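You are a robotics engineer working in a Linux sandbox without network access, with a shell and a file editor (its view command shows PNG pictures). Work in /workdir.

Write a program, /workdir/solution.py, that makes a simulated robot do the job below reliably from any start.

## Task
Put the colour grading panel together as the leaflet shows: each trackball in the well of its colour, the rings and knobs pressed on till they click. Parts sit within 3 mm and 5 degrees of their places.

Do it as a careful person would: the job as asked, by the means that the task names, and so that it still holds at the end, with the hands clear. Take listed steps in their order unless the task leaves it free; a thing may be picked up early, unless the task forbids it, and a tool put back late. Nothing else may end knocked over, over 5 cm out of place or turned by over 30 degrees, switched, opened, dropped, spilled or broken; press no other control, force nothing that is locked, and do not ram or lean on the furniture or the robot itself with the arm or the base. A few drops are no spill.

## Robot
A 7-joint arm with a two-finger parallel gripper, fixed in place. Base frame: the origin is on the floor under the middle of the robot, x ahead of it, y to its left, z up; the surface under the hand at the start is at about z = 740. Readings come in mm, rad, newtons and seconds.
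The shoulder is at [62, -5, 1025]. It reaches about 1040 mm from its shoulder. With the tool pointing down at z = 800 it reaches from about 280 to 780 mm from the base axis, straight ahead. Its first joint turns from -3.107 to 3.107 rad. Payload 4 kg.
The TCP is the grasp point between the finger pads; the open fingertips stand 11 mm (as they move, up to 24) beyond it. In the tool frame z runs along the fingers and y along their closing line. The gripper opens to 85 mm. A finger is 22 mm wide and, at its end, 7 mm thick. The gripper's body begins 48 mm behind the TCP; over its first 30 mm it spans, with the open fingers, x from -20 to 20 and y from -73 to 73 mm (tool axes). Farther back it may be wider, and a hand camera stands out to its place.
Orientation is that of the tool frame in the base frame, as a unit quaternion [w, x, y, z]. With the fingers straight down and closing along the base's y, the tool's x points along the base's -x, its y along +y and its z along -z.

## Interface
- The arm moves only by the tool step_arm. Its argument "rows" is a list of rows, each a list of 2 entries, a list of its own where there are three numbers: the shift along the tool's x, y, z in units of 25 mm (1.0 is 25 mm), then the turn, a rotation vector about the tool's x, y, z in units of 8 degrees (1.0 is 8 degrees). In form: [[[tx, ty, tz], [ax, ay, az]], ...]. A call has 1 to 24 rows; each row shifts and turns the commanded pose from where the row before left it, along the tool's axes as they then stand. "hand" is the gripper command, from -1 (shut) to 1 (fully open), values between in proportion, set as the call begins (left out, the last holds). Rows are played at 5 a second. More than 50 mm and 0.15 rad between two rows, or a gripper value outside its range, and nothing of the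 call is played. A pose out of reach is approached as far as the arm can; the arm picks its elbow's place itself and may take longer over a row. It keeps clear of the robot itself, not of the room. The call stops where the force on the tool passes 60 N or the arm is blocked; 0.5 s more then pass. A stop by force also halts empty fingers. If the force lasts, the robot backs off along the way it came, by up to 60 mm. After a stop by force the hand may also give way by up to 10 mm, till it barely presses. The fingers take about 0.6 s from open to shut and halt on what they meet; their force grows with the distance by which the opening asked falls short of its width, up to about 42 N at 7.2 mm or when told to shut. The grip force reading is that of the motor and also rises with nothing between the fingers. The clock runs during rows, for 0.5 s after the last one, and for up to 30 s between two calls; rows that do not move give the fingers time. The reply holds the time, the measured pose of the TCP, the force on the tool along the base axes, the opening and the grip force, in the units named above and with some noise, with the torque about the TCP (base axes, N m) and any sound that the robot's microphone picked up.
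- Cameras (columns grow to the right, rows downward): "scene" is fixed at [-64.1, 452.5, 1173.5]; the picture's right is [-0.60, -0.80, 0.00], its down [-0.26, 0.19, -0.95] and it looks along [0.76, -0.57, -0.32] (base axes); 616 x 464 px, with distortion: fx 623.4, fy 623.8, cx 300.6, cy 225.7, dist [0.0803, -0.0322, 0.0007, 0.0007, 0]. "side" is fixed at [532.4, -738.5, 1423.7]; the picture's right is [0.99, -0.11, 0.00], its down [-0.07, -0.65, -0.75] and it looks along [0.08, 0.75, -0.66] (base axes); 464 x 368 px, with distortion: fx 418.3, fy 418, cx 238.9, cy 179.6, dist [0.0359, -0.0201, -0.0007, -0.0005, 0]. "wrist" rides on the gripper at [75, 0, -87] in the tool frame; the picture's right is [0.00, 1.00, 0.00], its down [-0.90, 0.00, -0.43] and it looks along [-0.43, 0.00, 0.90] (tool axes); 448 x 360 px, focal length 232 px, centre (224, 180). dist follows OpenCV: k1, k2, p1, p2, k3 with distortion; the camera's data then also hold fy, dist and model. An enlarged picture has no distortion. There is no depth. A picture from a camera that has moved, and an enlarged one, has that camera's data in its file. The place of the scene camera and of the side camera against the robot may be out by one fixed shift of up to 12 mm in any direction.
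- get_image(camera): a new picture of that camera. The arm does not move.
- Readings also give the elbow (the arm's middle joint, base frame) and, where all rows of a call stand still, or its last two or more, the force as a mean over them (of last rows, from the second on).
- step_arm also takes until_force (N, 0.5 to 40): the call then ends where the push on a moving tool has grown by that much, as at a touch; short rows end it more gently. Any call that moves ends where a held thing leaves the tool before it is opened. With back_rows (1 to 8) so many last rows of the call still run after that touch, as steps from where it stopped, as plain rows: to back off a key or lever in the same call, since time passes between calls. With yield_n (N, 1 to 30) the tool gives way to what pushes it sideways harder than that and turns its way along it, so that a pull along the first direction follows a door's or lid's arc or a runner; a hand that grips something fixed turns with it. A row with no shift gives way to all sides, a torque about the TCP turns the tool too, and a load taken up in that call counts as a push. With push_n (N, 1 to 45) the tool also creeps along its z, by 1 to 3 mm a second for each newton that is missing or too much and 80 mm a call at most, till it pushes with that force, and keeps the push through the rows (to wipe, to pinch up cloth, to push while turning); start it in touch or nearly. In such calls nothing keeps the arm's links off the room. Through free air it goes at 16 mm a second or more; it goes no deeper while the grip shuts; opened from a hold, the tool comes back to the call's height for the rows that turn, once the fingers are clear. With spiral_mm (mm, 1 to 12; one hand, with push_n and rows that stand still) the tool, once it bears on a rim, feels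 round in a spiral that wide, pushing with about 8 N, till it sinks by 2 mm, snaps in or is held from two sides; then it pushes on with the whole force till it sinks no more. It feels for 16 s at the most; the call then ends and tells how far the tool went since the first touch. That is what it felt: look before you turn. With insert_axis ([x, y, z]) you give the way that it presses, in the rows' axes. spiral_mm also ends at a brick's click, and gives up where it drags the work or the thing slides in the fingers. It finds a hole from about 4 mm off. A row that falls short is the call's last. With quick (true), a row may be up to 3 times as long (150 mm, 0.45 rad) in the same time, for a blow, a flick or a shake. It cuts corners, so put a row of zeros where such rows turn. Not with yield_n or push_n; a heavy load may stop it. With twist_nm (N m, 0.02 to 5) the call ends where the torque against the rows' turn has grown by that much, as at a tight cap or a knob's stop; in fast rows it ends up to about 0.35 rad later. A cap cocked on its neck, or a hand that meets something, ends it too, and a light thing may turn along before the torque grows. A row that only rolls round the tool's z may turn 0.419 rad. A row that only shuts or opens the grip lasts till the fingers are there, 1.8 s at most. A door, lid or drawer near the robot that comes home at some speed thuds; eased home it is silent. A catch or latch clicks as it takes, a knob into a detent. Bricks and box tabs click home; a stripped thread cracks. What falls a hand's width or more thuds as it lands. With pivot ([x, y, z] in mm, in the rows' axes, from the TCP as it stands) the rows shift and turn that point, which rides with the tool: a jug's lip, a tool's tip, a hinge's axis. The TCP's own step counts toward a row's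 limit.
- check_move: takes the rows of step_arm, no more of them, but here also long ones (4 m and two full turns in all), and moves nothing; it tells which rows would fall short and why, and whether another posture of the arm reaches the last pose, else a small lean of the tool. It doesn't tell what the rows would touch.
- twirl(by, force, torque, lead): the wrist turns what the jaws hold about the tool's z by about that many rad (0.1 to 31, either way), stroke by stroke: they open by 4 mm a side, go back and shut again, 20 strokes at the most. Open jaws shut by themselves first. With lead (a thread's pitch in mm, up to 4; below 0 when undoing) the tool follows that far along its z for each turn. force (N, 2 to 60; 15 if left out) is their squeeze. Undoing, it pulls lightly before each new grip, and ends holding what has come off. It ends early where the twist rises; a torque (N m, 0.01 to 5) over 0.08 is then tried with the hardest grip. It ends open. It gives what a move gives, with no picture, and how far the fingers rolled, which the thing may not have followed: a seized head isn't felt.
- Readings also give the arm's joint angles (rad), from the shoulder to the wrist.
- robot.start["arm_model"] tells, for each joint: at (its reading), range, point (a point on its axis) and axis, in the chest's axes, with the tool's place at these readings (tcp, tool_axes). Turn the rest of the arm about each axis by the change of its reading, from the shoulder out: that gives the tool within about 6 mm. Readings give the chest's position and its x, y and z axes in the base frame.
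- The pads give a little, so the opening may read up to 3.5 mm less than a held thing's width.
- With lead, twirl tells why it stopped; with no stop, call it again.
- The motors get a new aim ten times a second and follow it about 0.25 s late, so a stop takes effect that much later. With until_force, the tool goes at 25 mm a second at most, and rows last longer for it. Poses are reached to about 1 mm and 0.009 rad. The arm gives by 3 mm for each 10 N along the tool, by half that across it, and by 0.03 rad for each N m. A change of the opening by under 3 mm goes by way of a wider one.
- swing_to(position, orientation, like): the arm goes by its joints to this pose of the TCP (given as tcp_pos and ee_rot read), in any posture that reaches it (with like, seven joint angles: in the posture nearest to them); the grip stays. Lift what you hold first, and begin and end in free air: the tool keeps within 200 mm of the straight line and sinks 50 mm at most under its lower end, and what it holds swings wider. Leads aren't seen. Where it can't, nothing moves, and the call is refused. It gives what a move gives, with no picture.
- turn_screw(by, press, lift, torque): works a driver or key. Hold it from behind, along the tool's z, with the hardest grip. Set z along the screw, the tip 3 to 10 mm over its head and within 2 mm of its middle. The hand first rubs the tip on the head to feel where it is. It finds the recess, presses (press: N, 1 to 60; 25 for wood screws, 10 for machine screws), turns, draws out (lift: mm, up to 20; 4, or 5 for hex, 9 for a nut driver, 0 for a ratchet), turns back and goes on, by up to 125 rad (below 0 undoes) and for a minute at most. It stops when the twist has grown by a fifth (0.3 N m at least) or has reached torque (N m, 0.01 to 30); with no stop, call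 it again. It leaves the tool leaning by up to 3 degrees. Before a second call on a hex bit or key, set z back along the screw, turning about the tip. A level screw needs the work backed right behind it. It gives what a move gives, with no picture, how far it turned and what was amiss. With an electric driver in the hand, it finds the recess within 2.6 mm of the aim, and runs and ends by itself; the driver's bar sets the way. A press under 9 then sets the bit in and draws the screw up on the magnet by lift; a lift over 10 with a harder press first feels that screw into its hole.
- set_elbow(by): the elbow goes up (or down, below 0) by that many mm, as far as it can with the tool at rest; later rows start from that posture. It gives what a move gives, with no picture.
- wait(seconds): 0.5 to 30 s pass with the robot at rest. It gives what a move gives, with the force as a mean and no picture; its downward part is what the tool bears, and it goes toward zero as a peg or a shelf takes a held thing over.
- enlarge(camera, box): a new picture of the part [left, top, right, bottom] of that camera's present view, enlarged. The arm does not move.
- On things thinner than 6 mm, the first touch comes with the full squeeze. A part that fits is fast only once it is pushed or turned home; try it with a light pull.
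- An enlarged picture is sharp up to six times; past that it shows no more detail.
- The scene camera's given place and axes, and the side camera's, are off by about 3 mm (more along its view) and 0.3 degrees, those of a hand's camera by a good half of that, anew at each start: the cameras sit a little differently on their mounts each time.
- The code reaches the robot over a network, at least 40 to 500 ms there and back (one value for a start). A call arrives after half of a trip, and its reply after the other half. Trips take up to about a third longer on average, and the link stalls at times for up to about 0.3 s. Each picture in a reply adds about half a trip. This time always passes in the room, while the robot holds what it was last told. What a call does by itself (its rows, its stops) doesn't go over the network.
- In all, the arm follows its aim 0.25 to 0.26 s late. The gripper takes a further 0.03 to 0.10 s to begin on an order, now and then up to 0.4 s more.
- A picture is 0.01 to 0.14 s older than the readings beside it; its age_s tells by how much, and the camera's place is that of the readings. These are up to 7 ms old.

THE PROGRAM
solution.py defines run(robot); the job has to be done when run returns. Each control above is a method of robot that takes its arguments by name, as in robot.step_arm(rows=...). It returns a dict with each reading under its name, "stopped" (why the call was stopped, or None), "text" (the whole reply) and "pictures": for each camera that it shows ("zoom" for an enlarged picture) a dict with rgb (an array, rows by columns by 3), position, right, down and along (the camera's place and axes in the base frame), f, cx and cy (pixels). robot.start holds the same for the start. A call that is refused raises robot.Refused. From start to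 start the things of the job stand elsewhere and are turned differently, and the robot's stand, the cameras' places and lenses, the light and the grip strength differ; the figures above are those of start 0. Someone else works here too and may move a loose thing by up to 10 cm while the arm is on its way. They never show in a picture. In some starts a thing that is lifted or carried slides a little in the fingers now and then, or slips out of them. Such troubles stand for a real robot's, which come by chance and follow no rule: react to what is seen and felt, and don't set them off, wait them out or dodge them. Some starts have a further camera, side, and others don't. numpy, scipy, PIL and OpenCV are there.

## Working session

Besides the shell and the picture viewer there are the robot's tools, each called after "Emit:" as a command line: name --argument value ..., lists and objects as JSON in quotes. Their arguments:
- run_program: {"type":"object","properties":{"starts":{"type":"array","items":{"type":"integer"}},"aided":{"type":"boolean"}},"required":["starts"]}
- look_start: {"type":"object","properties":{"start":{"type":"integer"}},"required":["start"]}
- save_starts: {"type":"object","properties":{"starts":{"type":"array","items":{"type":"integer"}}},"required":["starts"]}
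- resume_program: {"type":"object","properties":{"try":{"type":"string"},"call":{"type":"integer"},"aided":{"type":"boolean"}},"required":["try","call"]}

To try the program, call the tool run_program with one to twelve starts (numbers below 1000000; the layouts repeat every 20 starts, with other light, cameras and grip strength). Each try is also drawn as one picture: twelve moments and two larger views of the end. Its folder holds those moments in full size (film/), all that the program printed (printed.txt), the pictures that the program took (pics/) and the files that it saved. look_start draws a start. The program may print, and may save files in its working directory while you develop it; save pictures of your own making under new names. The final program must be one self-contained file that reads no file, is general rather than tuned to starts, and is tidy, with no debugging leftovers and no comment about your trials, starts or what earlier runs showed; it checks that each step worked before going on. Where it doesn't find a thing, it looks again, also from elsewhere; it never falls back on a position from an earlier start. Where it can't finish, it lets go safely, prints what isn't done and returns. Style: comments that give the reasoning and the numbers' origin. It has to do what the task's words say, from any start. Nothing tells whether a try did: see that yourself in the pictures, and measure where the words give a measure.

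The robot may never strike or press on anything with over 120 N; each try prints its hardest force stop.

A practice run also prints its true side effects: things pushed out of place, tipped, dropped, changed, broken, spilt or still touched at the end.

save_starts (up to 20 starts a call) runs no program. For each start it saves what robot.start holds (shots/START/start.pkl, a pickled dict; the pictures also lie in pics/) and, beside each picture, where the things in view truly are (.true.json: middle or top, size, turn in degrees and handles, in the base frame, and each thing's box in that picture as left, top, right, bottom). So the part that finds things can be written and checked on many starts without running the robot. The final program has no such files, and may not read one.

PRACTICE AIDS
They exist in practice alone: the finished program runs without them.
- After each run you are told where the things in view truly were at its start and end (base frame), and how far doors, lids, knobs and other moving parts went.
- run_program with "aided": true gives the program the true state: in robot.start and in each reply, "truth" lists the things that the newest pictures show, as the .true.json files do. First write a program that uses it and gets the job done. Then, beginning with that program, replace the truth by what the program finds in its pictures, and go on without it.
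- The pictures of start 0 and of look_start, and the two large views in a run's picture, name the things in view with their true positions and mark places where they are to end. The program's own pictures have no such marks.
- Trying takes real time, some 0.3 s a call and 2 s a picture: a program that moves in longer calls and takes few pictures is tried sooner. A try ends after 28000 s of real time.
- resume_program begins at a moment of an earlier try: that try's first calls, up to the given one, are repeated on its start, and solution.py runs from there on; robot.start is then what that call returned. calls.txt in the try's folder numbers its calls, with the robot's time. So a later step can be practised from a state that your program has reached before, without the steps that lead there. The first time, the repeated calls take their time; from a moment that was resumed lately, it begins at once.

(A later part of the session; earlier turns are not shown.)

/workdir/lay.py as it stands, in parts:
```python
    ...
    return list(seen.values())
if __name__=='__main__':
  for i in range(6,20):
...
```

View /workdir/v/wrist1.png

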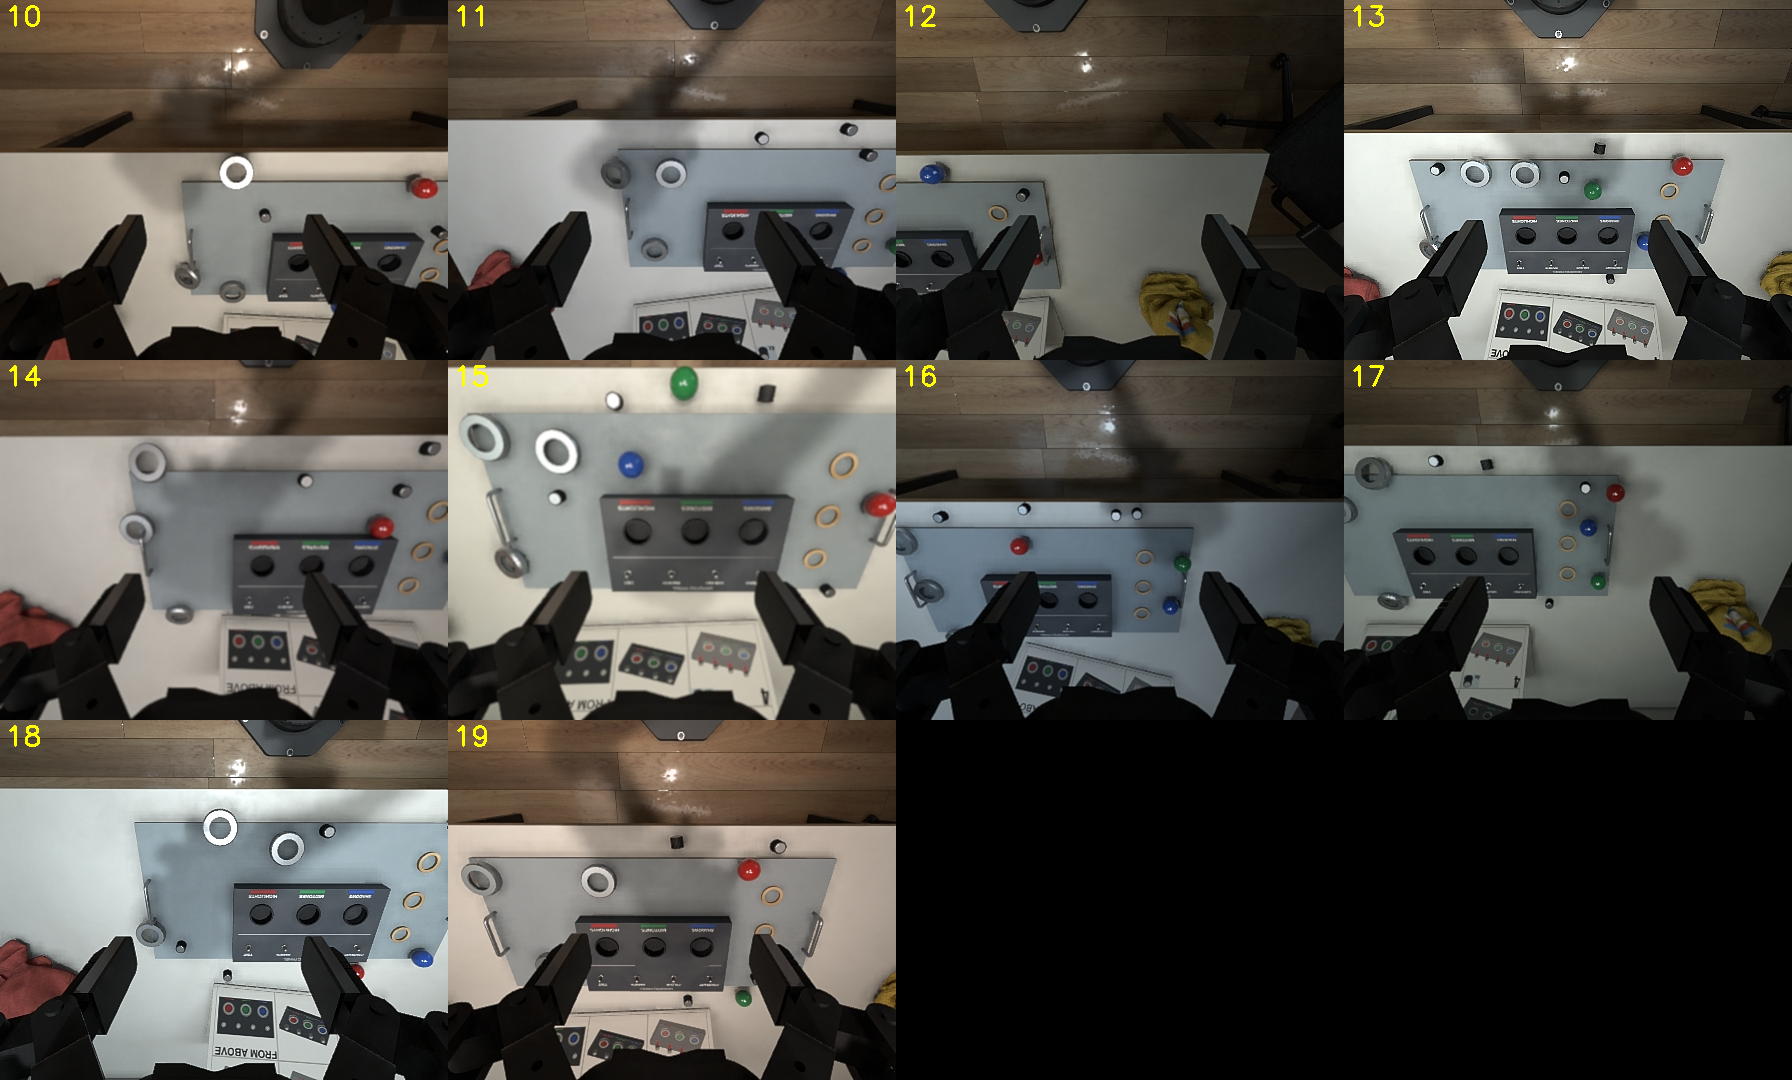

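Emit:
look_start --start 4

```text
time_s: 0.0
tcp_pos: [445.6, -113.0, 1095.7]
ee_rot: [0.0, 0.0, 1.0, 0.0]
force: [0.4, 0.2, 0.0]
moment: [0.01, 0.02, 0.0]
gripper_width: 85.0
grip_force: 0.0
joint angles: [-0.042, 0.213, 0.318, 1.464, -0.066, 1.475, -2.782]
elbow: [149.4, -11.3, 1437.9]
chest position: [0.0, 0.1, 1024.8]
chest axes: [[1.0, 0.0004, 0.0], [-0.0004, 1.0, 0.0], [0.0, 0.0, 1.0]]
pictures: runs/002_start4/pics/000_scene.png, runs/002_start4/pics/000_wrist.png, runs/002_start4/pics/000_side.png
```

```bash
cd /workdir; cat > base.py <<'E'
import numpy as np, cv2, pickle
from scipy.spatial.transform import Rotation as Rot
DOWN=np.diag([-1.,1,-1])
def Rz(a): return Rot.from_euler('z',a,degrees=True).as_matrix()
def Ry(a): return Rot.from_euler('y',a,degrees=True).as_matrix()
def Rx(a): return Rot.from_euler('x',a,degrees=True).as_matrix()
def q2R(q): return Rot.from_quat([q[1],q[2],q[3],q[0]]).as_matrix()
class Arm:
    def __init__(s,robot):
        s.r=robot; s.take(robot.start); s.n=0
    def take(s,o):
        s.o=o; s.p=np.array(o['tcp_pos'],float); s.R=q2R(o['ee_rot']); return o
    def rows(s,p,R,step=40,ang=0.13,p0=None,R0=None):
        p0=s.p if p0 is None else p0; R0=s.R if R0 is None else R0
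        rv=Rot.from_matrix(R0.T@R).as_rotvec(); d=np.array(p,float)-p0
        n=int(max(1,np.ceil(np.linalg.norm(d)/step),np.ceil(np.linalg.norm(rv)/ang)))
        out=[]
        for k in range(n):
            Rk=R0@Rot.from_rotvec(rv*k/n).as_matrix()
            out.append([list(Rk.T@d/n/25),list(np.degrees(rv/n)/8)])
        return out
    def go(s,p,R=None,step=40,still=0,**kw):
        R=s.R if R is None else R
        rows=s.rows(p,R,step)+[[[0,0,0],[0,0,0]]]*still
        while rows:
            o=s.take(s.r.step_arm(rows=rows[:24],**kw)); rows=rows[24:]
            if o['stopped']: break
        return o
    def show(s,tag=''):
        o=s.o; print(tag,o['time_s'],o['tcp_pos'],np.round(np.degrees(Rot.from_matrix(s.R@DOWN.T).as_rotvec()),2),'F',o['force'],'M',o['moment'],'w',o['gripper_width'],o['grip_force'],o['stopped'],{k:v for k,v in o.items() if 'sound' in k})
    def zoom(s,box,cam='wrist',name=None):
        o=s.r.enlarge(camera=cam,box=[int(b) for b in box]); p=o['pictures']['zoom']
        if name: pickle.dump(p,open(name+'.pkl','wb')); cv2.imwrite(name+'.png',p['rgb'][:,:,::-1])
        return p
    def pic(s,cam='wrist',name=None):
        o=s.r.get_image(camera=cam); p=o['pictures'][cam]
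        if name: pickle.dump(p,open(name+'.pkl','wb')); cv2.imwrite(name+'.png',p['rgb'][:,:,::-1])
        return p
def proj(c,P):
    d=np.asarray(P,float)-c['position']; z=d@c['along']
    return np.stack([c['cx']+c['f']*(d@c['right'])/z,c['cy']+c.get('fy',c['f'])*(d@c['down'])/z],-1)
E
cat > e1.py <<'E'
def run(robot):
    a=Arm(robot)
    o=robot.enlarge(camera='scene',box=[10,95,290,305]); print(o['text']); print({k:v for k,v in o['pictures']['zoom'].items() if k!='rgb'},o['pictures']['zoom']['rgb'].shape, o.keys())
    a.zoom([60,110,200,215],'scene','l1'); a.zoom([150,100,290,205],'scene','l2'); a.zoom([50,200,190,305],'scene','l3'); a.zoom([140,170,280,275],'scene','l4')
    a.zoom([125,240,345,350],'scene','p1')
    o=a.go([640,-20,900],DOWN); print(o['text'],o.keys(),list(o['pictures'])); a.show()
    o=a.go([700,-20,850],DOWN); a.show()
    p=a.pic(name='w1')
    for nm,P,r in [('well',[660,-20,780],60),('shaft',[735,13,785],37)]:
        u=proj(p,P); z=a.zoom([u[0]-r,u[1]-r,u[0]+r,u[1]+r],name=nm); print(z['rgb'].shape,z['f'],z['cx'],z['cy'],z['along'])
    for nm,P in [('ring',[537,-92,758]),('klie',[486,37,750]),('kup',[547,213,760])]:
        a.go(np.array(P)+[0,0,120],DOWN)
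        a.go(np.array(P)+[0,0,60],DOWN); a.show()
        p=a.pic(name=nm+'_w'); u=proj(p,P); r=60 if nm=='ring' else 37
        a.zoom([u[0]-r,u[1]-r,u[0]+r,u[1]+r],name=nm)
        a.go(np.array(P)+[0,0,120],DOWN)
E
cat base.py e1.py > solution.py
```

```text
(no output)
```

Emit:
run_program --starts '[4]' --aided true

```text
start 4: the program ran to its end; ended at 25 s after 26 calls; force stops 0; side effects: none; picture: runs/003_start4/film.png
truly, at the start (base frame, mm): blue trackball middle [777.0, 161.0, 769.0], turned -161.0 degrees; green trackball middle [569.0, 154.0, 769.0], turned -44.0 degrees; red trackball middle [475.0, 129.0, 758.0], turned -34.0 degrees; trackball ring middle [519.0, -206.0, 758.0], turned 133.0 degrees; trackball ring middle [647.0, -281.0, 758.0], turned -154.0 degrees; trackball ring middle [537.0, -92.0, 758.0], turned 156.0 degrees; panel knob middle [547.0, 213.0, 760.0], turned 42.0 degrees; panel knob middle [486.0, 37.0, 750.0], turned 94.0 degrees; panel knob middle [554.0, -298.0, 760.0], turned 170.0 degrees; panel knob middle [481.0, -295.0, 749.0], turned -23.0 degrees; panel parts board middle [640.0, -20.0, 761.0], turned -90.0 degrees; grading panel middle [685.0, -20.0, 771.0], turned -90.0 degrees
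truly, at the end (base frame, mm): blue trackball middle [777.0, 161.0, 769.0], turned -161.0 degrees; green trackball middle [569.0, 154.0, 769.0], turned -44.0 degrees; red trackball middle [475.0, 129.0, 758.0], turned -34.0 degrees; trackball ring middle [519.0, -206.0, 758.0], turned 133.0 degrees; trackball ring middle [647.0, -281.0, 758.0], turned -154.0 degrees; trackball ring middle [537.0, -92.0, 758.0], turned 156.0 degrees; panel knob middle [547.0, 213.0, 760.0], turned 42.0 degrees; panel knob middle [486.0, 37.0, 750.0], turned 94.0 degrees; panel knob middle [554.0, -298.0, 760.0], turned 170.0 degrees; panel knob middle [481.0, -295.0, 749.0], turned -23.0 degrees; panel parts board middle [640.0, -20.0, 761.0], turned -90.0 degrees; grading panel middle [685.0, -20.0, 771.0], turned -90.0 degrees
2.21 times; it has an f, cx and cy of its own
{'position': array([ -62. ,  453. , 1172.7]), 'right': array([-0.6279, -0.7783,  0.    ]), 'down': array([-0.2554,  0.2061, -0.9446]), 'along': array([ 0.7352, -0.5932, -0.3282]), 'f': 1375.7, 'cx': 635.6, 'cy': 287.2, 'age_s': 0.094} (462, 616, 3) dict_keys(['stopped', 'text', '2.21 times; it has an f, cx and cy of its own', 'truth', 'pictures'])
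time_s: 5.3
tcp_pos: [640.5, -21.9, 900.2]
ee_rot: [0.001, 0.0, 1.0, 0.0]
force: [-0.3, -0.5, 0.5]
moment: [0.0, -0.01, -0.03]
gripper_width: 85.0
grip_force: 0.1
joint angles: [0.094, 0.764, 0.269, 1.21, -0.199, 1.19, -2.965]
elbow: [351.2, 20.9, 1327.7]
joints allow a turn about the tool's z of: [0.524, -6.283]
chest position: [0.0, 0.1, 1024.8]
chest axes: [[1.0, 0.0, 0.0], [0.0, 1.0, 0.0], [0.0, 0.0, 1.0]] dict_keys(['stopped', 'text', 'time_s', 'tcp_pos', 'ee_rot', 'force', 'moment', 'gripper_width', 'grip_force', 'joint angles', 'elbow', "joints allow a turn about the tool's z of", 'chest position', 'chest axes', 'truth', 'pictures']) []
 5.3 [640.5, -21.9, 900.2] [ 0.   -0.11  0.  ] F [-0.3, -0.5, 0.5] M [0.0, -0.01, -0.03] w 85.0 0.1 None {}
 6.6 [698.2, -20.0, 850.2] [0.   0.11 0.  ] F [0.3, -0.3, -0.8] M [0.02, -0.02, 0.0] w 85.0 0.1 None {}
(360, 448, 3) 695.4 233.0 336.0 [ 0.4311  0.0015 -0.9024]
(360, 448, 3) 1127.7 34.3 -24.3 [ 0.4312  0.0015 -0.9023]
 11.5 [535.6, -92.4, 818.6] [0. 0. 0.] F [0.2, 0.5, 1.1] M [-0.02, 0.02, 0.0] w 85.0 0.0 None {}
 17.0 [485.5, 37.6, 810.3] [0. 0. 0.] F [-0.1, -0.3, -0.4] M [-0.02, 0.03, 0.01] w 85.0 0.1 None {}
 23.3 [546.5, 213.2, 820.8] [-0.23 -0.11  0.11] F [-1.0, -0.6, -0.3] M [0.02, 0.02, 0.02] w 85.0 0.1 None {}
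```

```bash
cd /workdir; ls runs/003_start4 runs/003_start4/*/; cat runs/003_start4/calls.txt | head -30; cat > mont.py <<'E'
import sys,cv2,numpy as np
def mont(ims,c,out,labels=None):
    H=max(i.shape[0] for i in ims);W=max(i.shape[1] for i in ims)
    r=(len(ims)+c-1)//c
    M=np.zeros((r*H,c*W,3),np.uint8)
    for k,im in enumerate(ims):
        if im.ndim==2: im=cv2.cvtColor(im,cv2.COLOR_GRAY2BGR)
        im=im.copy()
        if labels: cv2.putText(im,str(labels[k]),(3,14),0,0.5,(0,255,255),1)
        M[k//c*H:k//c*H+im.shape[0],k%c*W:k%c*W+im.shape[1]]=im
    cv2.imwrite(out,M)
if __name__=='__main__':
    mont([cv2.imread(f) for f in sys.argv[3:]],int(sys.argv[2]),sys.argv[1],[f.split('/')[-1][:-4] for f in sys.argv[3:]])
E
cd runs/003_start4; python3 ../../mont.py ../../v/a.png 2 l1.png l2.png l3.png l4.png;  python3 ../../mont.py ../../v/b.png 3 w1.png well.png shaft.png ring.png klie.png kup.png
```

```text
runs/003_start4:
calls.txt
film
film.png
klie.pkl
klie.png
klie_w.pkl
klie_w.png
kup.pkl
kup.png
kup_w.pkl
kup_w.png
l1.pkl
l1.png
l2.pkl
l2.png
l3.pkl
l3.png
l4.pkl
l4.png
p1.pkl
p1.png
pics
printed.txt
ring.pkl
ring.png
ring_w.pkl
ring_w.png
shaft.pkl
shaft.png
solution.py
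w1.pkl
w1.png
well.pkl
well.png

runs/003_start4/film/:
00_0s.png
01_0s.png
02_5s.png
03_5s.png
04_12s.png
05_12s.png
06_17s.png
07_17s.png
08_23s.png
09_23s.png
10_25s.png
11_25s.png

runs/003_start4/pics/:
000_scene.json
000_scene.png
000_side.json
000_side.png
000_wrist.json
000_wrist.png
001_zoom.json
001_zoom.png
002_zoom.json
002_zoom.png
003_zoom.json
003_zoom.png
004_zoom.json
004_zoom.png
005_zoom.json
005_zoom.png
006_zoom.json
006_zoom.png
010_wrist.json
010_wrist.png
011_zoom.json
011_zoom.png
012_zoom.json
012_zoom.png
016_wrist.json
016_wrist.png
017_zoom.json
017_zoom.png
022_wrist.json
022_wrist.png
023_zoom.json
023_zoom.png
028_wrist.json
028_wrist.png
029_zoom.json
029_zoom.png
1 0.2 s enlarge
2 0.6 s enlarge
3 1.0 s enlarge
4 1.3 s enlarge
5 1.7 s enlarge
6 2.0 s enlarge
7 5.3 s step_arm
8 6.6 s step_arm
9 6.8 s get_image
10 7.2 s enlarge
11 7.6 s enlarge
12 10.2 s step_arm
13 11.5 s step_arm
14 11.7 s get_image
15 12.1 s enlarge
16 14.2 s step_arm
17 15.7 s step_arm
18 17.0 s step_arm
19 17.2 s get_image
20 17.6 s enlarge
21 18.9 s step_arm
22 21.4 s step_arm
23 23.3 s step_arm
24 23.5 s get_image
25 23.8 s enlarge
26 25.2 s step_arm
```

View /workdir/v/a.png

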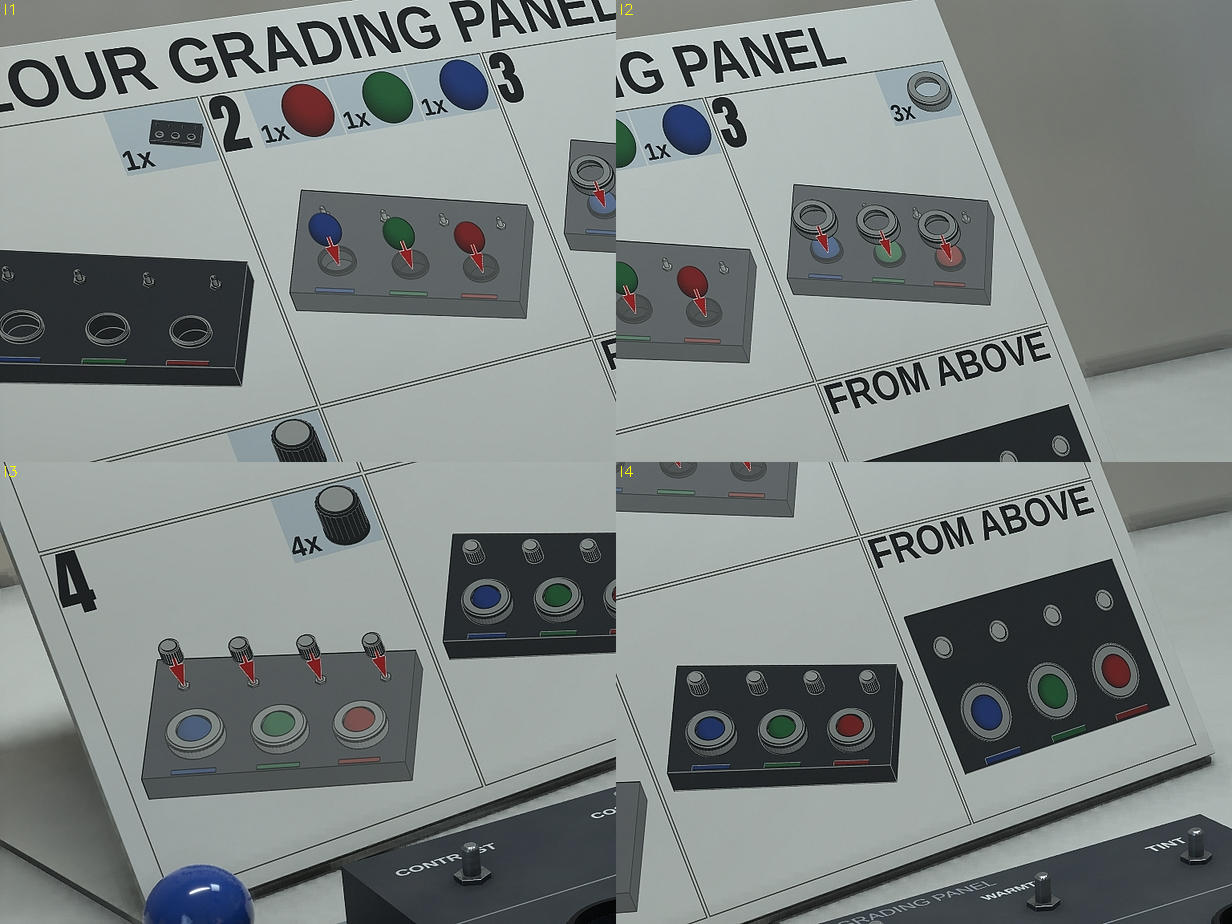

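View /workdir/v/b.png

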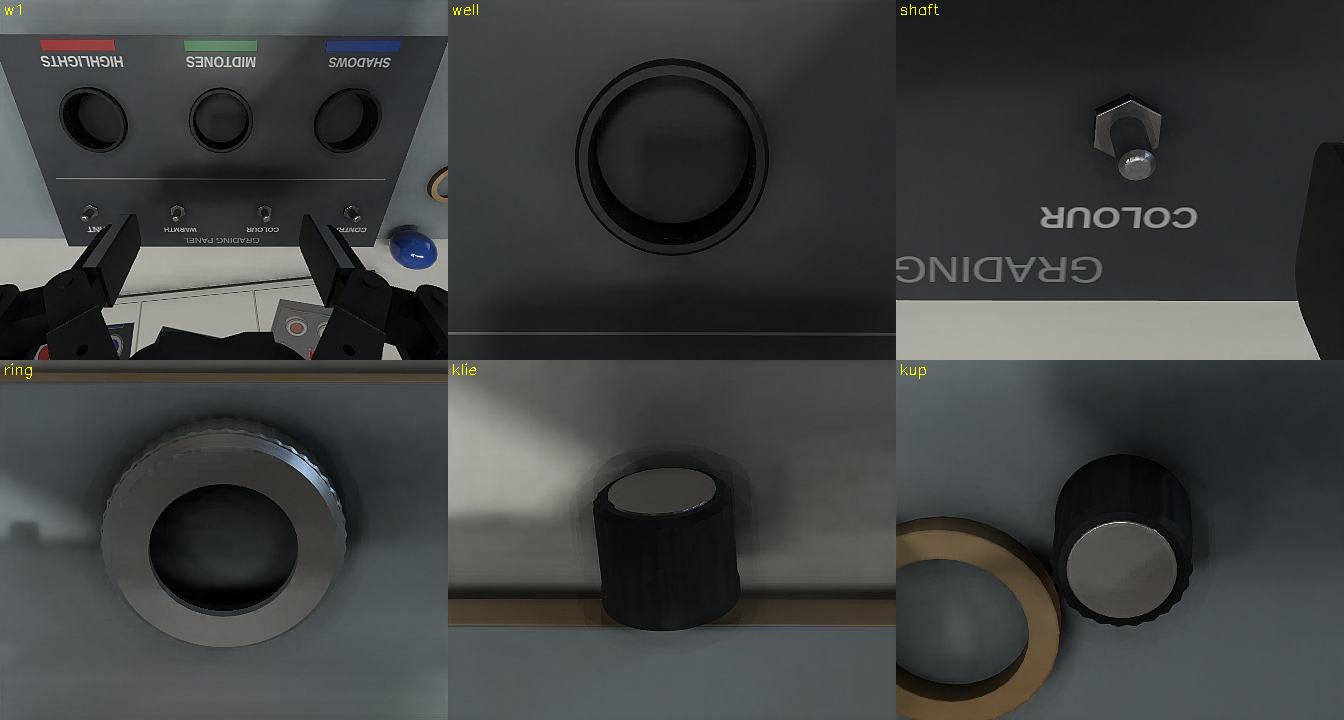

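```bash
cd /workdir; cat > e2.py <<'E'
def run(robot):
    a=Arm(robot)
    T=robot.start['truth']; print(T)
    B=np.array([t for t in T if 'board' in t['name']][0]['centre'])
    a.go([B[0]-50,B[1],950],DOWN)
    k=0
    for t in T:
        if 'size' not in t or t['size'][0]>100: continue
        c=np.array(t['centre'])
        if abs(c[1]-B[1])>255 and abs(c[0]-B[0])<90:
            for yaw in (0,40):
                a.go(c+[0,0,90],Rz(yaw)@DOWN,still=2); a.show(t['name'])
                p=a.pic(); u=proj(p,c); r=70
                a.zoom([u[0]-r,u[1]-r,u[0]+r,u[1]+r],name=f'h{k}'); k+=1
E
cat base.py e2.py > solution.py
```

```text
(no output)
```

Emit:
run_program --starts '[0,5]' --aided true

```text
start 0: the program crashed; ended at 16 s after 10 calls; force stops 0; side effects: none; picture: runs/004_start0/film.png
truly, at the start (base frame, mm): blue trackball middle [568.0, 109.0, 769.0], turned 110.0 degrees; green trackball middle [698.0, 237.0, 769.0], turned -142.0 degrees; red trackball middle [521.0, -52.0, 769.0], turned -128.0 degrees; trackball ring middle [551.0, -179.0, 758.0], turned -67.0 degrees; trackball ring middle [691.0, -311.0, 758.0], turned 149.0 degrees; trackball ring middle [507.0, -316.0, 754.0], turned -115.0 degrees; panel knob middle [765.0, -183.0, 760.0], turned -8.0 degrees; panel knob middle [623.0, -290.0, 760.0], turned -120.0 degrees; panel knob middle [481.0, 112.0, 750.0], turned 90.0 degrees; panel knob middle [517.0, 164.0, 760.0], turned -140.0 degrees; panel parts board middle [640.0, -20.0, 761.0], turned -90.0 degrees; grading panel middle [685.0, -20.0, 771.0], turned -90.0 degrees
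truly, at the end (base frame, mm): blue trackball middle [568.0, 109.0, 769.0], turned 110.0 degrees; green trackball middle [698.0, 237.0, 769.0], turned -142.0 degrees; red trackball middle [521.0, -52.0, 769.0], turned -128.0 degrees; trackball ring middle [551.0, -179.0, 758.0], turned -67.0 degrees; trackball ring middle [691.0, -311.0, 758.0], turned 149.0 degrees; trackball ring middle [507.0, -316.0, 754.0], turned -115.0 degrees; panel knob middle [765.0, -183.0, 760.0], turned -8.0 degrees; panel knob middle [623.0, -290.0, 760.0], turned -120.0 degrees; panel knob middle [481.0, 112.0, 750.0], turned 90.0 degrees; panel knob middle [517.0, 164.0, 760.0], turned -140.0 degrees; grading panel middle [685.0, -20.0, 771.0], turned -90.0 degrees; panel parts board middle [640.0, -20.0, 761.0], turned -90.0 degrees; grading panel leaflet middle [971.0, -116.0, 873.0], turned -84.0 degrees
[36.0, 36.0, 36.0], 'yaw': -128.0, 'tilt': 0, 'foot_top_z': [751.0, 787.0]}, {'name': 'trackball ring', 'centre': [551.0, -179.0, 758.0], 'size': [58.0, 58.0, 14.0], 'yaw': -67.0, 'tilt': 0, 'foot_top_z': [751.0, 764.0]}, {'name': 'trackball ring', 'centre': [691.0, -311.0, 758.0], 'size': [58.0, 58.0, 14.0], 'yaw': 149.0, 'tilt': 0, 'foot_top_z': [751.0, 764.0]}, {'name': 'trackball ring', 'centre': [507.0, -316.0, 754.0], 'size': [58.0, 58.0, 14.0], 'yaw': -115.0, 'tilt': 16, 'foot_top_z': [738.0, 771.0]}, {'name': 'panel knob', 'centre': [765.0, -183.0, 760.0], 'size': [20.0, 20.0, 17.0], 'yaw': -8.0, 'tilt': 0, 'foot_top_z': [751.0, 768.0]}, {'name': 'panel knob', 'centre': [623.0, -290.0, 760.0], 'size': [20.0, 20.0, 17.0], 'yaw': -120.0, 'tilt': 0, 'foot_top_z': [751.0, 768.0]}, {'name': 'panel knob', 'centre': [481.0, 112.0, 750.0], 'size': [20.0, 20.0, 17.0], 'yaw': 90.0,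 'tilt': 90, 'foot_top_z': [738.0, 762.0]}, {'name': 'panel knob', 'centre': [517.0, 164.0, 760.0], 'size': [20.0, 20.0, 17.0], 'yaw': -140.0, 'tilt': 0, 'foot_top_z': [751.0, 768.0]}, {'name': 'panel parts board', 'centre': [640.0, -20.0, 761.0], 'size': [600.0, 280.0, 42.0], 'yaw': -90.0, 'tilt': 0, 'foot_top_z': [740.0, 782.0]}, {'name': 'grading panel', 'centre': [685.0, -20.0, 771.0], 'size': [270.0, 160.0, 40.0], 'yaw': -90.0, 'tilt': 0, 'foot_top_z': [751.0, 791.0]}]
green trackball 5.2 [695.1, 232.2, 858.2] [-0.34 -0.11  0.  ] F [0.4, -0.5, -0.4] M [0.03, 0.0, -0.03] w 85.4 0.0 None {}
green trackball 10.0 [700.6, 237.4, 858.7] [ 0.23  0.   37.34] F [-1.4, 0.1, 0.1] M [-0.03, -0.03, 0.0] w 85.4 0.0 None {}
trackball ring 14.8 [695.7, -165.5, 850.4] [-0.11  0.    9.64] F [-0.9, 0.2, 0.0] M [-0.02, 0.01, 0.0] w 85.4 0.0 None {}
Traceback (most recent call last):
  File "solution.py", line 55, in run
    a.zoom([u[0]-r,u[1]-r,u[0]+r,u[1]+r],name=f'h{k}'); k+=1
    ~~~~~~^^^^^^^^^^^^^^^^^^^^^^^^^^^^^^^^^^^^^^^^^^^^
  File "solution.py", line 32, in zoom
    o=s.r.enlarge(camera=cam,box=[int(b) for b in box]); p=o['pictures']['zoom']
Refused: -29 is not a number from 0 to 448

start 5: the program ran to its end; ended at 24 s after 19 calls; force stops 0; side effects: none; picture: runs/004_start5/film.png
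truly, at the start (base frame, mm): blue trackball middle [636.0, 166.0, 769.0], turned -103.0 degrees; green trackball middle [422.0, 87.0, 769.0], turned -18.0 degrees; red trackball middle [510.0, 197.0, 769.0], turned -116.0 degrees; trackball ring middle [384.0, -296.0, 754.0], turned 103.0 degrees; trackball ring middle [647.0, -283.0, 758.0], turned 52.0 degrees; trackball ring middle [534.0, -377.0, 756.0], turned -37.0 degrees; panel knob middle [410.0, 38.0, 760.0], turned 167.0 degrees; panel knob middle [375.0, -96.0, 749.0], turned 178.0 degrees; panel knob middle [449.0, -214.0, 760.0], turned 130.0 degrees; panel knob middle [602.0, -358.0, 760.0], turned -113.0 degrees; grading panel middle [585.0, -70.0, 771.0], turned -90.0 degrees; panel parts board middle [540.0, -70.0, 761.0], turned -90.0 degrees; grading panel leaflet middle [888.0, -129.0, 873.0], turned -90.0 degrees
truly, at the end (base frame, mm): blue trackball middle [636.0, 166.0, 769.0], turned -103.0 degrees; green trackball middle [422.0, 87.0, 769.0], turned -18.0 degrees; red trackball middle [510.0, 197.0, 769.0], turned -116.0 degrees; trackball ring middle [384.0, -296.0, 754.0], turned 103.0 degrees; trackball ring middle [647.0, -283.0, 758.0], turned 52.0 degrees; trackball ring middle [534.0, -377.0, 756.0], turned -37.0 degrees; panel knob middle [410.0, 38.0, 760.0], turned 167.0 degrees; panel knob middle [375.0, -96.0, 749.0], turned 178.0 degrees; panel knob middle [449.0, -214.0, 760.0], turned 130.0 degrees; panel knob middle [602.0, -358.0, 760.0], turned -113.0 degrees; grading panel middle [585.0, -70.0, 771.0], turned -90.0 degrees; panel parts board middle [540.0, -70.0, 761.0], turned -90.0 degrees; red t-shirt middle [744.0, -640.0, 774.0]; grading panel leaflet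 middle [888.0, -129.0, 873.0], turned -90.0 degrees
yaw': -103.0, 'tilt': 0, 'foot_top_z': [751.0, 787.0]}, {'name': 'green trackball', 'centre': [422.0, 87.0, 769.0], 'size': [36.0, 36.0, 36.0], 'yaw': -18.0, 'tilt': 0, 'foot_top_z': [751.0, 787.0]}, {'name': 'red trackball', 'centre': [510.0, 197.0, 769.0], 'size': [36.0, 36.0, 36.0], 'yaw': -116.0, 'tilt': 0, 'foot_top_z': [751.0, 787.0]}, {'name': 'trackball ring', 'centre': [384.0, -296.0, 754.0], 'size': [58.0, 58.0, 14.0], 'yaw': 103.0, 'tilt': 15, 'foot_top_z': [738.0, 769.0]}, {'name': 'trackball ring', 'centre': [647.0, -283.0, 758.0], 'size': [58.0, 58.0, 14.0], 'yaw': 52.0, 'tilt': 0, 'foot_top_z': [751.0, 764.0]}, {'name': 'trackball ring', 'centre': [534.0, -377.0, 756.0], 'size': [58.0, 58.0, 14.0], 'yaw': -37.0, 'tilt': 19, 'foot_top_z': [736.0, 775.0]}, {'name': 'panel knob', 'centre': [410.0, 38.0, 760.0], 'size': [20.0, 20.0, 17.0], 'yaw': 167.0, 'tilt': 0, 'foot_top_z': [751.0, 768.0]}, {'name': 'panel knob', 'centre': [375.0, -96.0, 749.0], 'size': [20.0, 20.0, 17.0], 'yaw': 178.0, 'tilt': 0, 'foot_top_z': [740.0, 757.0]}, {'name': 'panel knob', 'centre': [449.0, -214.0, 760.0], 'size': [20.0, 20.0, 17.0], 'yaw': 130.0, 'tilt': 0, 'foot_top_z': [751.0, 768.0]}, {'name': 'panel knob', 'centre': [602.0, -358.0, 760.0], 'size': [20.0, 20.0, 17.0], 'yaw': -113.0, 'tilt': 0, 'foot_top_z': [751.0, 768.0]}, {'name': 'grading panel', 'centre': [585.0, -70.0, 771.0], 'size': [270.0, 160.0, 40.0], 'yaw': -90.0, 'tilt': 0, 'foot_top_z': [751.0, 791.0]}, {'name': 'panel parts board', 'centre': [540.0, -70.0, 761.0], 'size': [600.0, 280.0, 42.0], 'yaw': -90.0, 'tilt': 0, 'foot_top_z': [740.0, 782.0]}, {'name': 'grading panel leaflet', 'centre': [888.0, -129.0, 873.0], 'size': [420.0, 193.0, 265.0], 'yaw': -90.0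, 'tilt': 0, 'foot_top_z': [740.0, 1005.0]}]
red trackball 4.2 [507.4, 196.9, 860.2] [0. 0. 0.] F [-0.5, 0.7, -0.9] M [0.01, 0.03, 0.04] w 85.0 0.1 None {}
red trackball 7.6 [511.4, 196.7, 858.6] [ 0.12  0.12 40.13] F [0.4, 0.6, 0.1] M [0.0, 0.04, 0.0] w 85.0 0.1 None {}
trackball ring 12.9 [535.1, -374.4, 847.5] [-0.34 -0.11  0.  ] F [-0.1, 0.6, -0.7] M [0.03, 0.01, -0.01] w 85.0 0.1 None {}
trackball ring 16.4 [532.7, -380.5, 845.8] [ 0.23  0.   39.88] F [-0.2, 0.2, -1.0] M [0.0, 0.03, 0.01] w 85.0 0.1 None {}
panel knob 19.9 [601.3, -356.8, 848.4] [ 0.23 -0.23 -0.23] F [0.0, 0.1, 0.1] M [0.0, 0.01, 0.01] w 85.0 0.0 None {}
panel knob 23.3 [601.0, -358.5, 851.8] [ 0.    0.23 39.99] F [-0.4, -0.8, -0.2] M [0.01, 0.02, 0.0] w 85.0 0.0 None {}
```

```bash
cd /workdir; python3 mont.py v/a.png 3 runs/004_start5/h{0,1,2,3,4,5}.png; cat runs/004_start0/calls.txt; cat runs/004_start0/pics/*wrist.json | tail -c 400
```

```text
1 2.4 s step_arm
2 5.2 s step_arm
3 5.6 s get_image
4 6.3 s enlarge
5 10.0 s step_arm
6 10.3 s get_image
7 10.9 s enlarge
8 14.8 s step_arm
9 15.2 s get_image
": 0.085}{"position": [641.3, 193.1, 946.2], "right": [-0.6084, 0.7937, 0.0034], "down": [0.7167, 0.5474, 0.4319], "along": [0.3409, 0.2653, -0.9018], "f": 231.8, "cx": 224.0, "cy": 180.0, "age_s": 0.105}{"position": [622.0, -176.3, 937.9], "right": [-0.171, 0.9852, -0.0016], "down": [0.8892, 0.1551, 0.4303], "along": [0.4243, 0.0722, -0.9026], "f": 231.8, "cx": 224.0, "cy": 180.0, "age_s": 0.099}
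```

View /workdir/v/a.png

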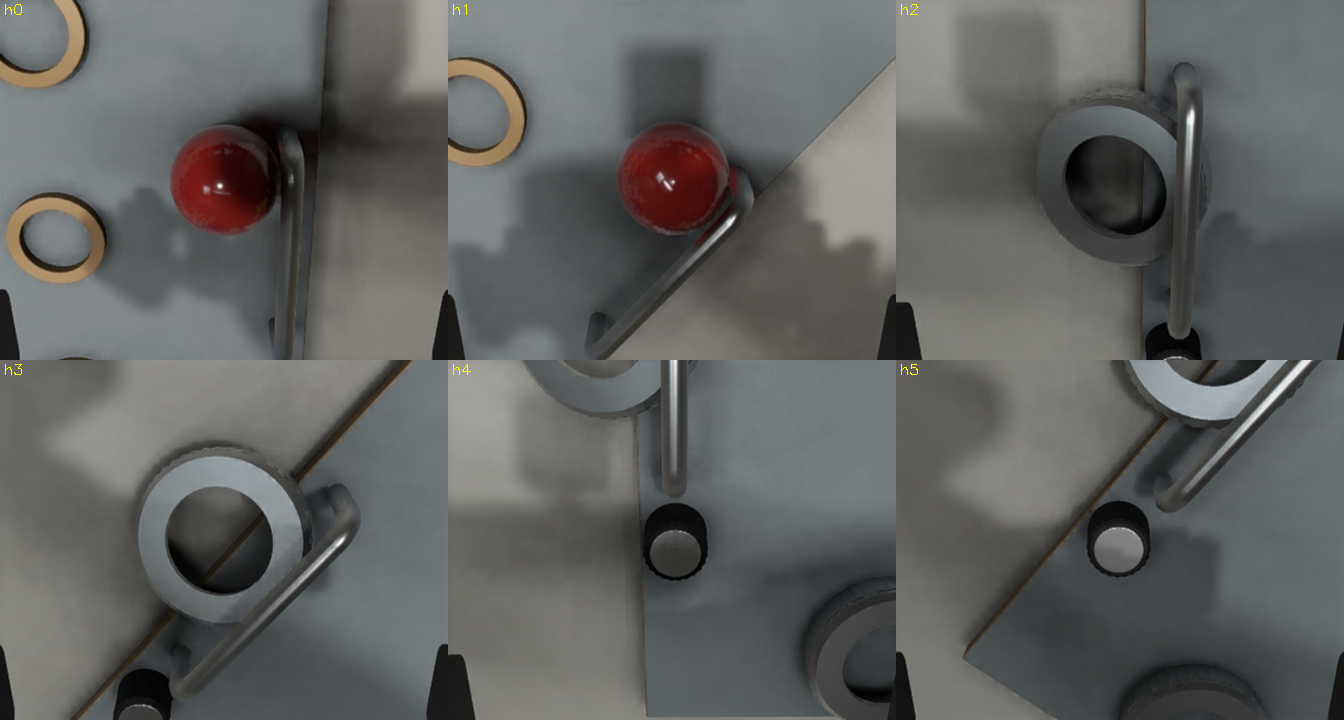

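```bash
cd /workdir; cat >> base.py <<'E'
import builtins
_log=open('log.txt','w')
def print(*a): builtins.print(*a,file=_log,flush=True)
def zoomat(a,P,r,name=None):
    p=a.pic(); u=proj(p,P); u=np.clip(u,[r*448/360,r],[448-r*448/360,360-r])
    return a.zoom([u[0]-r*448/360,u[1]-r,u[0]+r*448/360,u[1]+r],name=name)
E
cat > e3.py <<'E'
def run(robot):
    a=Arm(robot)
    a.go([600,0,900],DOWN); a.show('go 600 0 900')
    Z=[[0,0,0],[0,0,0]]
    for i in range(3):
        a.take(robot.step_arm(rows=[Z]*2)); a.show('still')
    for i in range(3):
        a.go([600,0,900],DOWN); a.show('again')
    for i in range(4):
        a.take(robot.step_arm(rows=[[[0,0.5/25,0],[0,0,0]]])); a.show('+0.5y')
    a.go([691,-311,860],DOWN); a.show('far'); print(a.o['text'])
    a.go([691,-311,860],DOWN); a.show('far'); 
    zoomat(a,[691,-311,760],60,'h0')
    a.go([691,-311,850],Rz(-50)@DOWN); a.show('far'); print(a.o['text'])
    zoomat(a,[691,-311,760],60,'h1')
    a.go([660,-308,850],DOWN,hand=-1); a.show('closed')
    a.go([660,-308,850],DOWN); a.show('closed')
    a.pic(name='closed')
    o=a.go([660,-308,770],DOWN,step=5,until_force=4); a.show('handle'); print(o['text'])
    a.pic(name='closed2'); a.pic('side',name='side2')
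    a.go([660,-308,850],DOWN)
    for nm,P in [('board',[590,-220,751]),('panel',[700,-60,778]),('well',[660,-20,770]),('shaft',[735,13,790])]:
        a.go([P[0],P[1],850],DOWN); a.go([P[0],P[1],P[2]+40],DOWN); a.go([P[0],P[1],P[2]+40],DOWN); a.show('above')
        o=a.go([P[0],P[1],P[2]],DOWN,step=2,until_force=3); a.show(nm)
        a.take(robot.wait(seconds=0.5)); a.show('wait')
        a.go([P[0],P[1],850],DOWN)
    for P in [[840,-30,770],[850,-330,770],[870,-20,770],[830,200,770],[770,-420,770]]:
        o=robot.check_move(rows=a.rows(P,DOWN,step=200)); print(P,o['text'])
E
cat base.py e3.py > solution.py
```

```text
(no output)
```

Emit:
run_program --starts '[0]'

```text
start 0: the program ran to its end; ended at 71 s after 54 calls; force stops 0; side effects: none; picture: runs/005_start0/film.png
truly, at the start (base frame, mm): blue trackball middle [568.0, 109.0, 769.0], turned 110.0 degrees; green trackball middle [698.0, 237.0, 769.0], turned -142.0 degrees; red trackball middle [521.0, -52.0, 769.0], turned -128.0 degrees; trackball ring middle [551.0, -179.0, 758.0], turned -67.0 degrees; trackball ring middle [691.0, -311.0, 758.0], turned 149.0 degrees; trackball ring middle [507.0, -316.0, 754.0], turned -115.0 degrees; panel knob middle [765.0, -183.0, 760.0], turned -8.0 degrees; panel knob middle [623.0, -290.0, 760.0], turned -120.0 degrees; panel knob middle [481.0, 112.0, 750.0], turned 90.0 degrees; panel knob middle [517.0, 164.0, 760.0], turned -140.0 degrees; panel parts board middle [640.0, -20.0, 761.0], turned -90.0 degrees; grading panel middle [685.0, -20.0, 771.0], turned -90.0 degrees
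truly, at the end (base frame, mm): blue trackball middle [568.0, 109.0, 769.0], turned 110.0 degrees; green trackball middle [698.0, 237.0, 769.0], turned -142.0 degrees; red trackball middle [521.0, -52.0, 769.0], turned -128.0 degrees; trackball ring middle [551.0, -179.0, 758.0], turned -67.0 degrees; trackball ring middle [691.0, -311.0, 758.0], turned 149.0 degrees; trackball ring middle [507.0, -316.0, 754.0], turned -115.0 degrees; panel knob middle [765.0, -183.0, 760.0], turned -8.0 degrees; panel knob middle [623.0, -290.0, 760.0], turned -120.0 degrees; panel knob middle [481.0, 112.0, 750.0], turned 90.0 degrees; panel knob middle [517.0, 164.0, 760.0], turned -140.0 degrees; grading panel middle [685.0, -20.0, 771.0], turned -90.0 degrees; panel parts board middle [640.0, -20.0, 761.0], turned -90.0 degrees; grading panel leaflet middle [971.0, -116.0, 873.0], turned -84.0 degrees
```

```bash
cd /workdir; d=$(ls -d runs/* | tail -1); cat $d/log.txt | grep -v -e ^chest -e ^elbow -e ^moment -e ^grip -e ^ee_rot; python3 mont.py v/a.png 3 $d/{h0,h1,closed,closed2,side2}.png
```

```text
go 600 0 900 2.4 [600.3, 4.0, 900.6] [0.23 0.11 0.11] F [-0.5, 0.2, -0.5] M [-0.05, 0.0, 0.0] w 85.4 0.0 None {}
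still 3.6 [599.9, 3.3, 900.1] [0. 0. 0.] F [0.4, -0.4, -0.3] M [0.02, 0.0, -0.03] w 85.4 0.0 None {}
still 4.9 [599.9, 3.3, 900.1] [0. 0. 0.] F [0.3, -0.2, 0.0] M [-0.02, 0.02, 0.02] w 85.4 0.1 None {}
still 6.2 [599.9, 3.3, 900.1] [0. 0. 0.] F [-0.3, 0.9, -1.4] M [-0.02, -0.01, -0.03] w 85.4 0.1 None {}
again 7.2 [599.5, -1.3, 900.3] [0. 0. 0.] F [-0.2, -1.3, -0.2] M [0.0, -0.02, 0.02] w 85.4 0.1 None {}
again 8.2 [600.4, -0.3, 899.2] [0.   0.   0.11] F [-0.6, -0.9, 0.2] M [0.0, -0.02, 0.01] w 85.4 0.0 None {}
again 9.4 [601.3, -1.1, 900.9] [0. 0. 0.] F [0.1, -0.2, 0.4] M [0.0, -0.02, 0.01] w 85.4 0.0 None {}
+0.5y 10.5 [601.2, -1.1, 900.8] [0. 0. 0.] F [-0.1, -0.1, 0.0] M [0.03, 0.01, -0.01] w 85.4 0.0 None {}
+0.5y 11.6 [601.2, -1.0, 900.9] [0. 0. 0.] F [0.4, -1.2, 0.2] M [0.0, 0.01, -0.04] w 85.4 0.1 None {}
+0.5y 12.7 [600.4, -0.4, 900.5] [0.   0.   0.11] F [-0.2, 0.6, 1.0] M [0.0, 0.01, -0.02] w 85.4 0.1 None {}
+0.5y 13.8 [600.1, 1.0, 900.6] [0.   0.   0.11] F [0.8, 0.3, 0.4] M [0.02, 0.03, 0.03] w 85.4 0.1 None {}
far 17.6 [674.5, -250.7, 867.5] [-0.23 -0.11 -0.23] F [-0.8, -0.6, -0.3] M [0.01, -0.02, -0.04] w 85.4 0.0 None {}
time_s: 17.6
tcp_pos: [674.5, -250.7, 867.5]
force: [-0.8, -0.6, -0.3]
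joint angles: [-0.689, 1.426, -1.787, 0.763, 1.63, 1.824, 3.058]
out of reach, approached as far as the arm can: row 8 (row 8: joint 7 at its end (1 is at the shoulder); short by 25.0 mm and 0.0 rad)
joints allow a turn about the tool's z of: [6.109, 0.0]
far 18.7 [674.9, -252.3, 866.3] [-0.11 -0.11 -0.23] F [0.5, -0.4, -0.1] M [-0.01, -0.02, 0.0] w 85.4 0.0 None {}
far 22.0 [687.8, -310.5, 851.8] [  0.12   0.12 -50.31] F [1.0, -0.4, 0.6] M [0.02, 0.0, -0.01] w 85.4 0.0 None {}
time_s: 22.0
tcp_pos: [687.8, -310.5, 851.8]
force: [1.0, -0.4, 0.6]
joint angles: [-0.635, 1.424, -1.73, 0.452, 1.648, 1.775, 2.442]
joints allow a turn about the tool's z of: [5.411, -0.524]
closed 25.4 [663.1, -309.0, 849.5] [ 0.   -0.34 -7.68] F [-0.5, -1.5, 0.4] M [-0.01, 0.0, -0.05] w 0.1 33.3 None {}
closed 26.5 [662.3, -309.5, 849.4] [-0.11 -0.34 -7.22] F [-0.1, 0.2, 0.6] M [0.09, -0.01, 0.01] w 0.1 33.7 None {}
handle 28.5 [660.3, -309.4, 838.7] [-0.11 -0.23 -6.65] F [-0.7, 0.0, 1.1] M [-0.03, 0.01, -0.02] w 0.1 33.3 None {}
time_s: 28.5
tcp_pos: [660.3, -309.4, 838.7]
force: [-0.7, 0.0, 1.1]
joint angles: [-0.768, 1.438, -1.686, 0.723, 1.571, 1.742, 3.061]
out of reach, approached as far as the arm can: row 3 (row 3: joint 7 at its end (1 is at the shoulder); short by 4.0 mm and 0.017 rad)
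joints allow a turn about the tool's z of: [6.109, 0.0]
above 34.8 [589.6, -222.2, 790.7] [0.   0.23 0.  ] F [-0.6, 0.4, 0.1] M [0.09, -0.02, 0.03] w 0.1 33.7 None {}
board 37.7 [590.2, -221.3, 775.0] [-0.11  0.23  0.11] F [-0.5, 0.3, 0.8] M [0.01, -0.05, 0.0] w 0.1 32.2 stopped in row 10: the force on the tool changed by as much as was asked; the commanded pose now lies on the row's line, as far along as the tool got {}
wait 39.1 [590.3, -221.4, 775.0] [-0.11  0.23  0.  ] F [-0.2, 0.3, 0.5] M [0.0, 0.01, 0.01] w 0.1 34.0 None {}
above 44.5 [699.6, -60.9, 817.8] [0. 0. 0.] F [0.3, -0.2, -0.2] M [0.03, 0.0, 0.01] w 0.1 33.6 None {}
panel 47.5 [699.6, -59.4, 803.0] [0. 0. 0.] F [-0.4, 0.5, 0.4] M [-0.01, 0.06, 0.01] w 0.1 34.0 stopped in row 10: the force on the tool changed by as much as was asked; the commanded pose now lies on the row's line, as far along as the tool got {}
wait 48.8 [700.4, -58.6, 803.0] [0. 0. 0.] F [-0.4, 1.1, 0.0] M [0.03, -0.03, -0.03] w 0.1 33.9 None {}
above 53.8 [661.3, -19.2, 810.2] [0.34 0.23 0.  ] F [-0.4, 0.2, 1.1] M [0.02, 0.02, 0.01] w 0.1 33.6 None {}
well 57.1 [660.4, -20.2, 789.8] [0.34 0.23 0.  ] F [-0.5, -0.5, 0.4] M [0.01, -0.02, 0.0] w 0.1 33.6 stopped in row 13: the force on the tool changed by as much as was asked; the commanded pose now lies on the row's line, as far along as the tool got {}
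wait 58.6 [661.2, -20.7, 789.8] [0.34 0.23 0.  ] F [0.0, 0.7, 0.1] M [0.0, 0.01, 0.0] w 0.1 33.7 None {}
above 63.5 [735.1, 13.2, 828.6] [0.23 0.11 0.  ] F [1.2, -0.6, 0.0] M [0.03, 0.02, 0.03] w 0.1 34.3 None {}
shaft 66.3 [735.2, 13.2, 815.1] [0.23 0.23 0.  ] F [-0.7, -0.1, 0.9] M [-0.03, 0.03, 0.03] w 0.1 33.6 stopped in row 10: the force on the tool changed by as much as was asked; the commanded pose now lies on the row's line, as far along as the tool got {}
wait 67.7 [735.3, 13.3, 815.1] [0.23 0.23 0.  ] F [0.1, -0.5, -0.4] M [0.0, -0.01, -0.04] w 0.1 33.2 None {}
[840, -30, 770] would fall short: row 1 (row 1: joint 7 at its end (1 is at the shoulder); short by 70.0 mm and 0.0 rad; no clear posture reaches the last pose from here; it does with the tool turned by [0.367, -0.367, 0.0] rad about the base axes)
[850, -330, 770] would fall short: row 1, 2 (row 1: joint 7 at its end (1 is at the shoulder); short by 65.0 mm and 0.0 rad; no clear posture reaches the last pose from here)
[870, -20, 770] would fall short: row 1 (row 1: joint 7 at its end (1 is at the shoulder); short by 99.0 mm and 0.0 rad; no clear posture reaches the last pose from here; it does with the tool turned by [0.0, -0.524, 0.0] rad about the base axes)
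[830, 200, 770] would fall short: row 2 (row 2: joint 4 at its end (1 is at the shoulder); short by 108.0 mm and 0.0 rad; no clear posture reaches the last pose from here; it does with the tool turned by [0.367, -0.367, 0.0] rad about the base axes)
[770, -420, 770] would fall short: row 2, 3 (row 2: joint 7 at its end (1 is at the shoulder); short by 121.0 mm and 0.0 rad; no clear posture reaches the last pose from here; it does with the tool turned by [-0.367, -0.367, 0.0] rad about the base axes)
```

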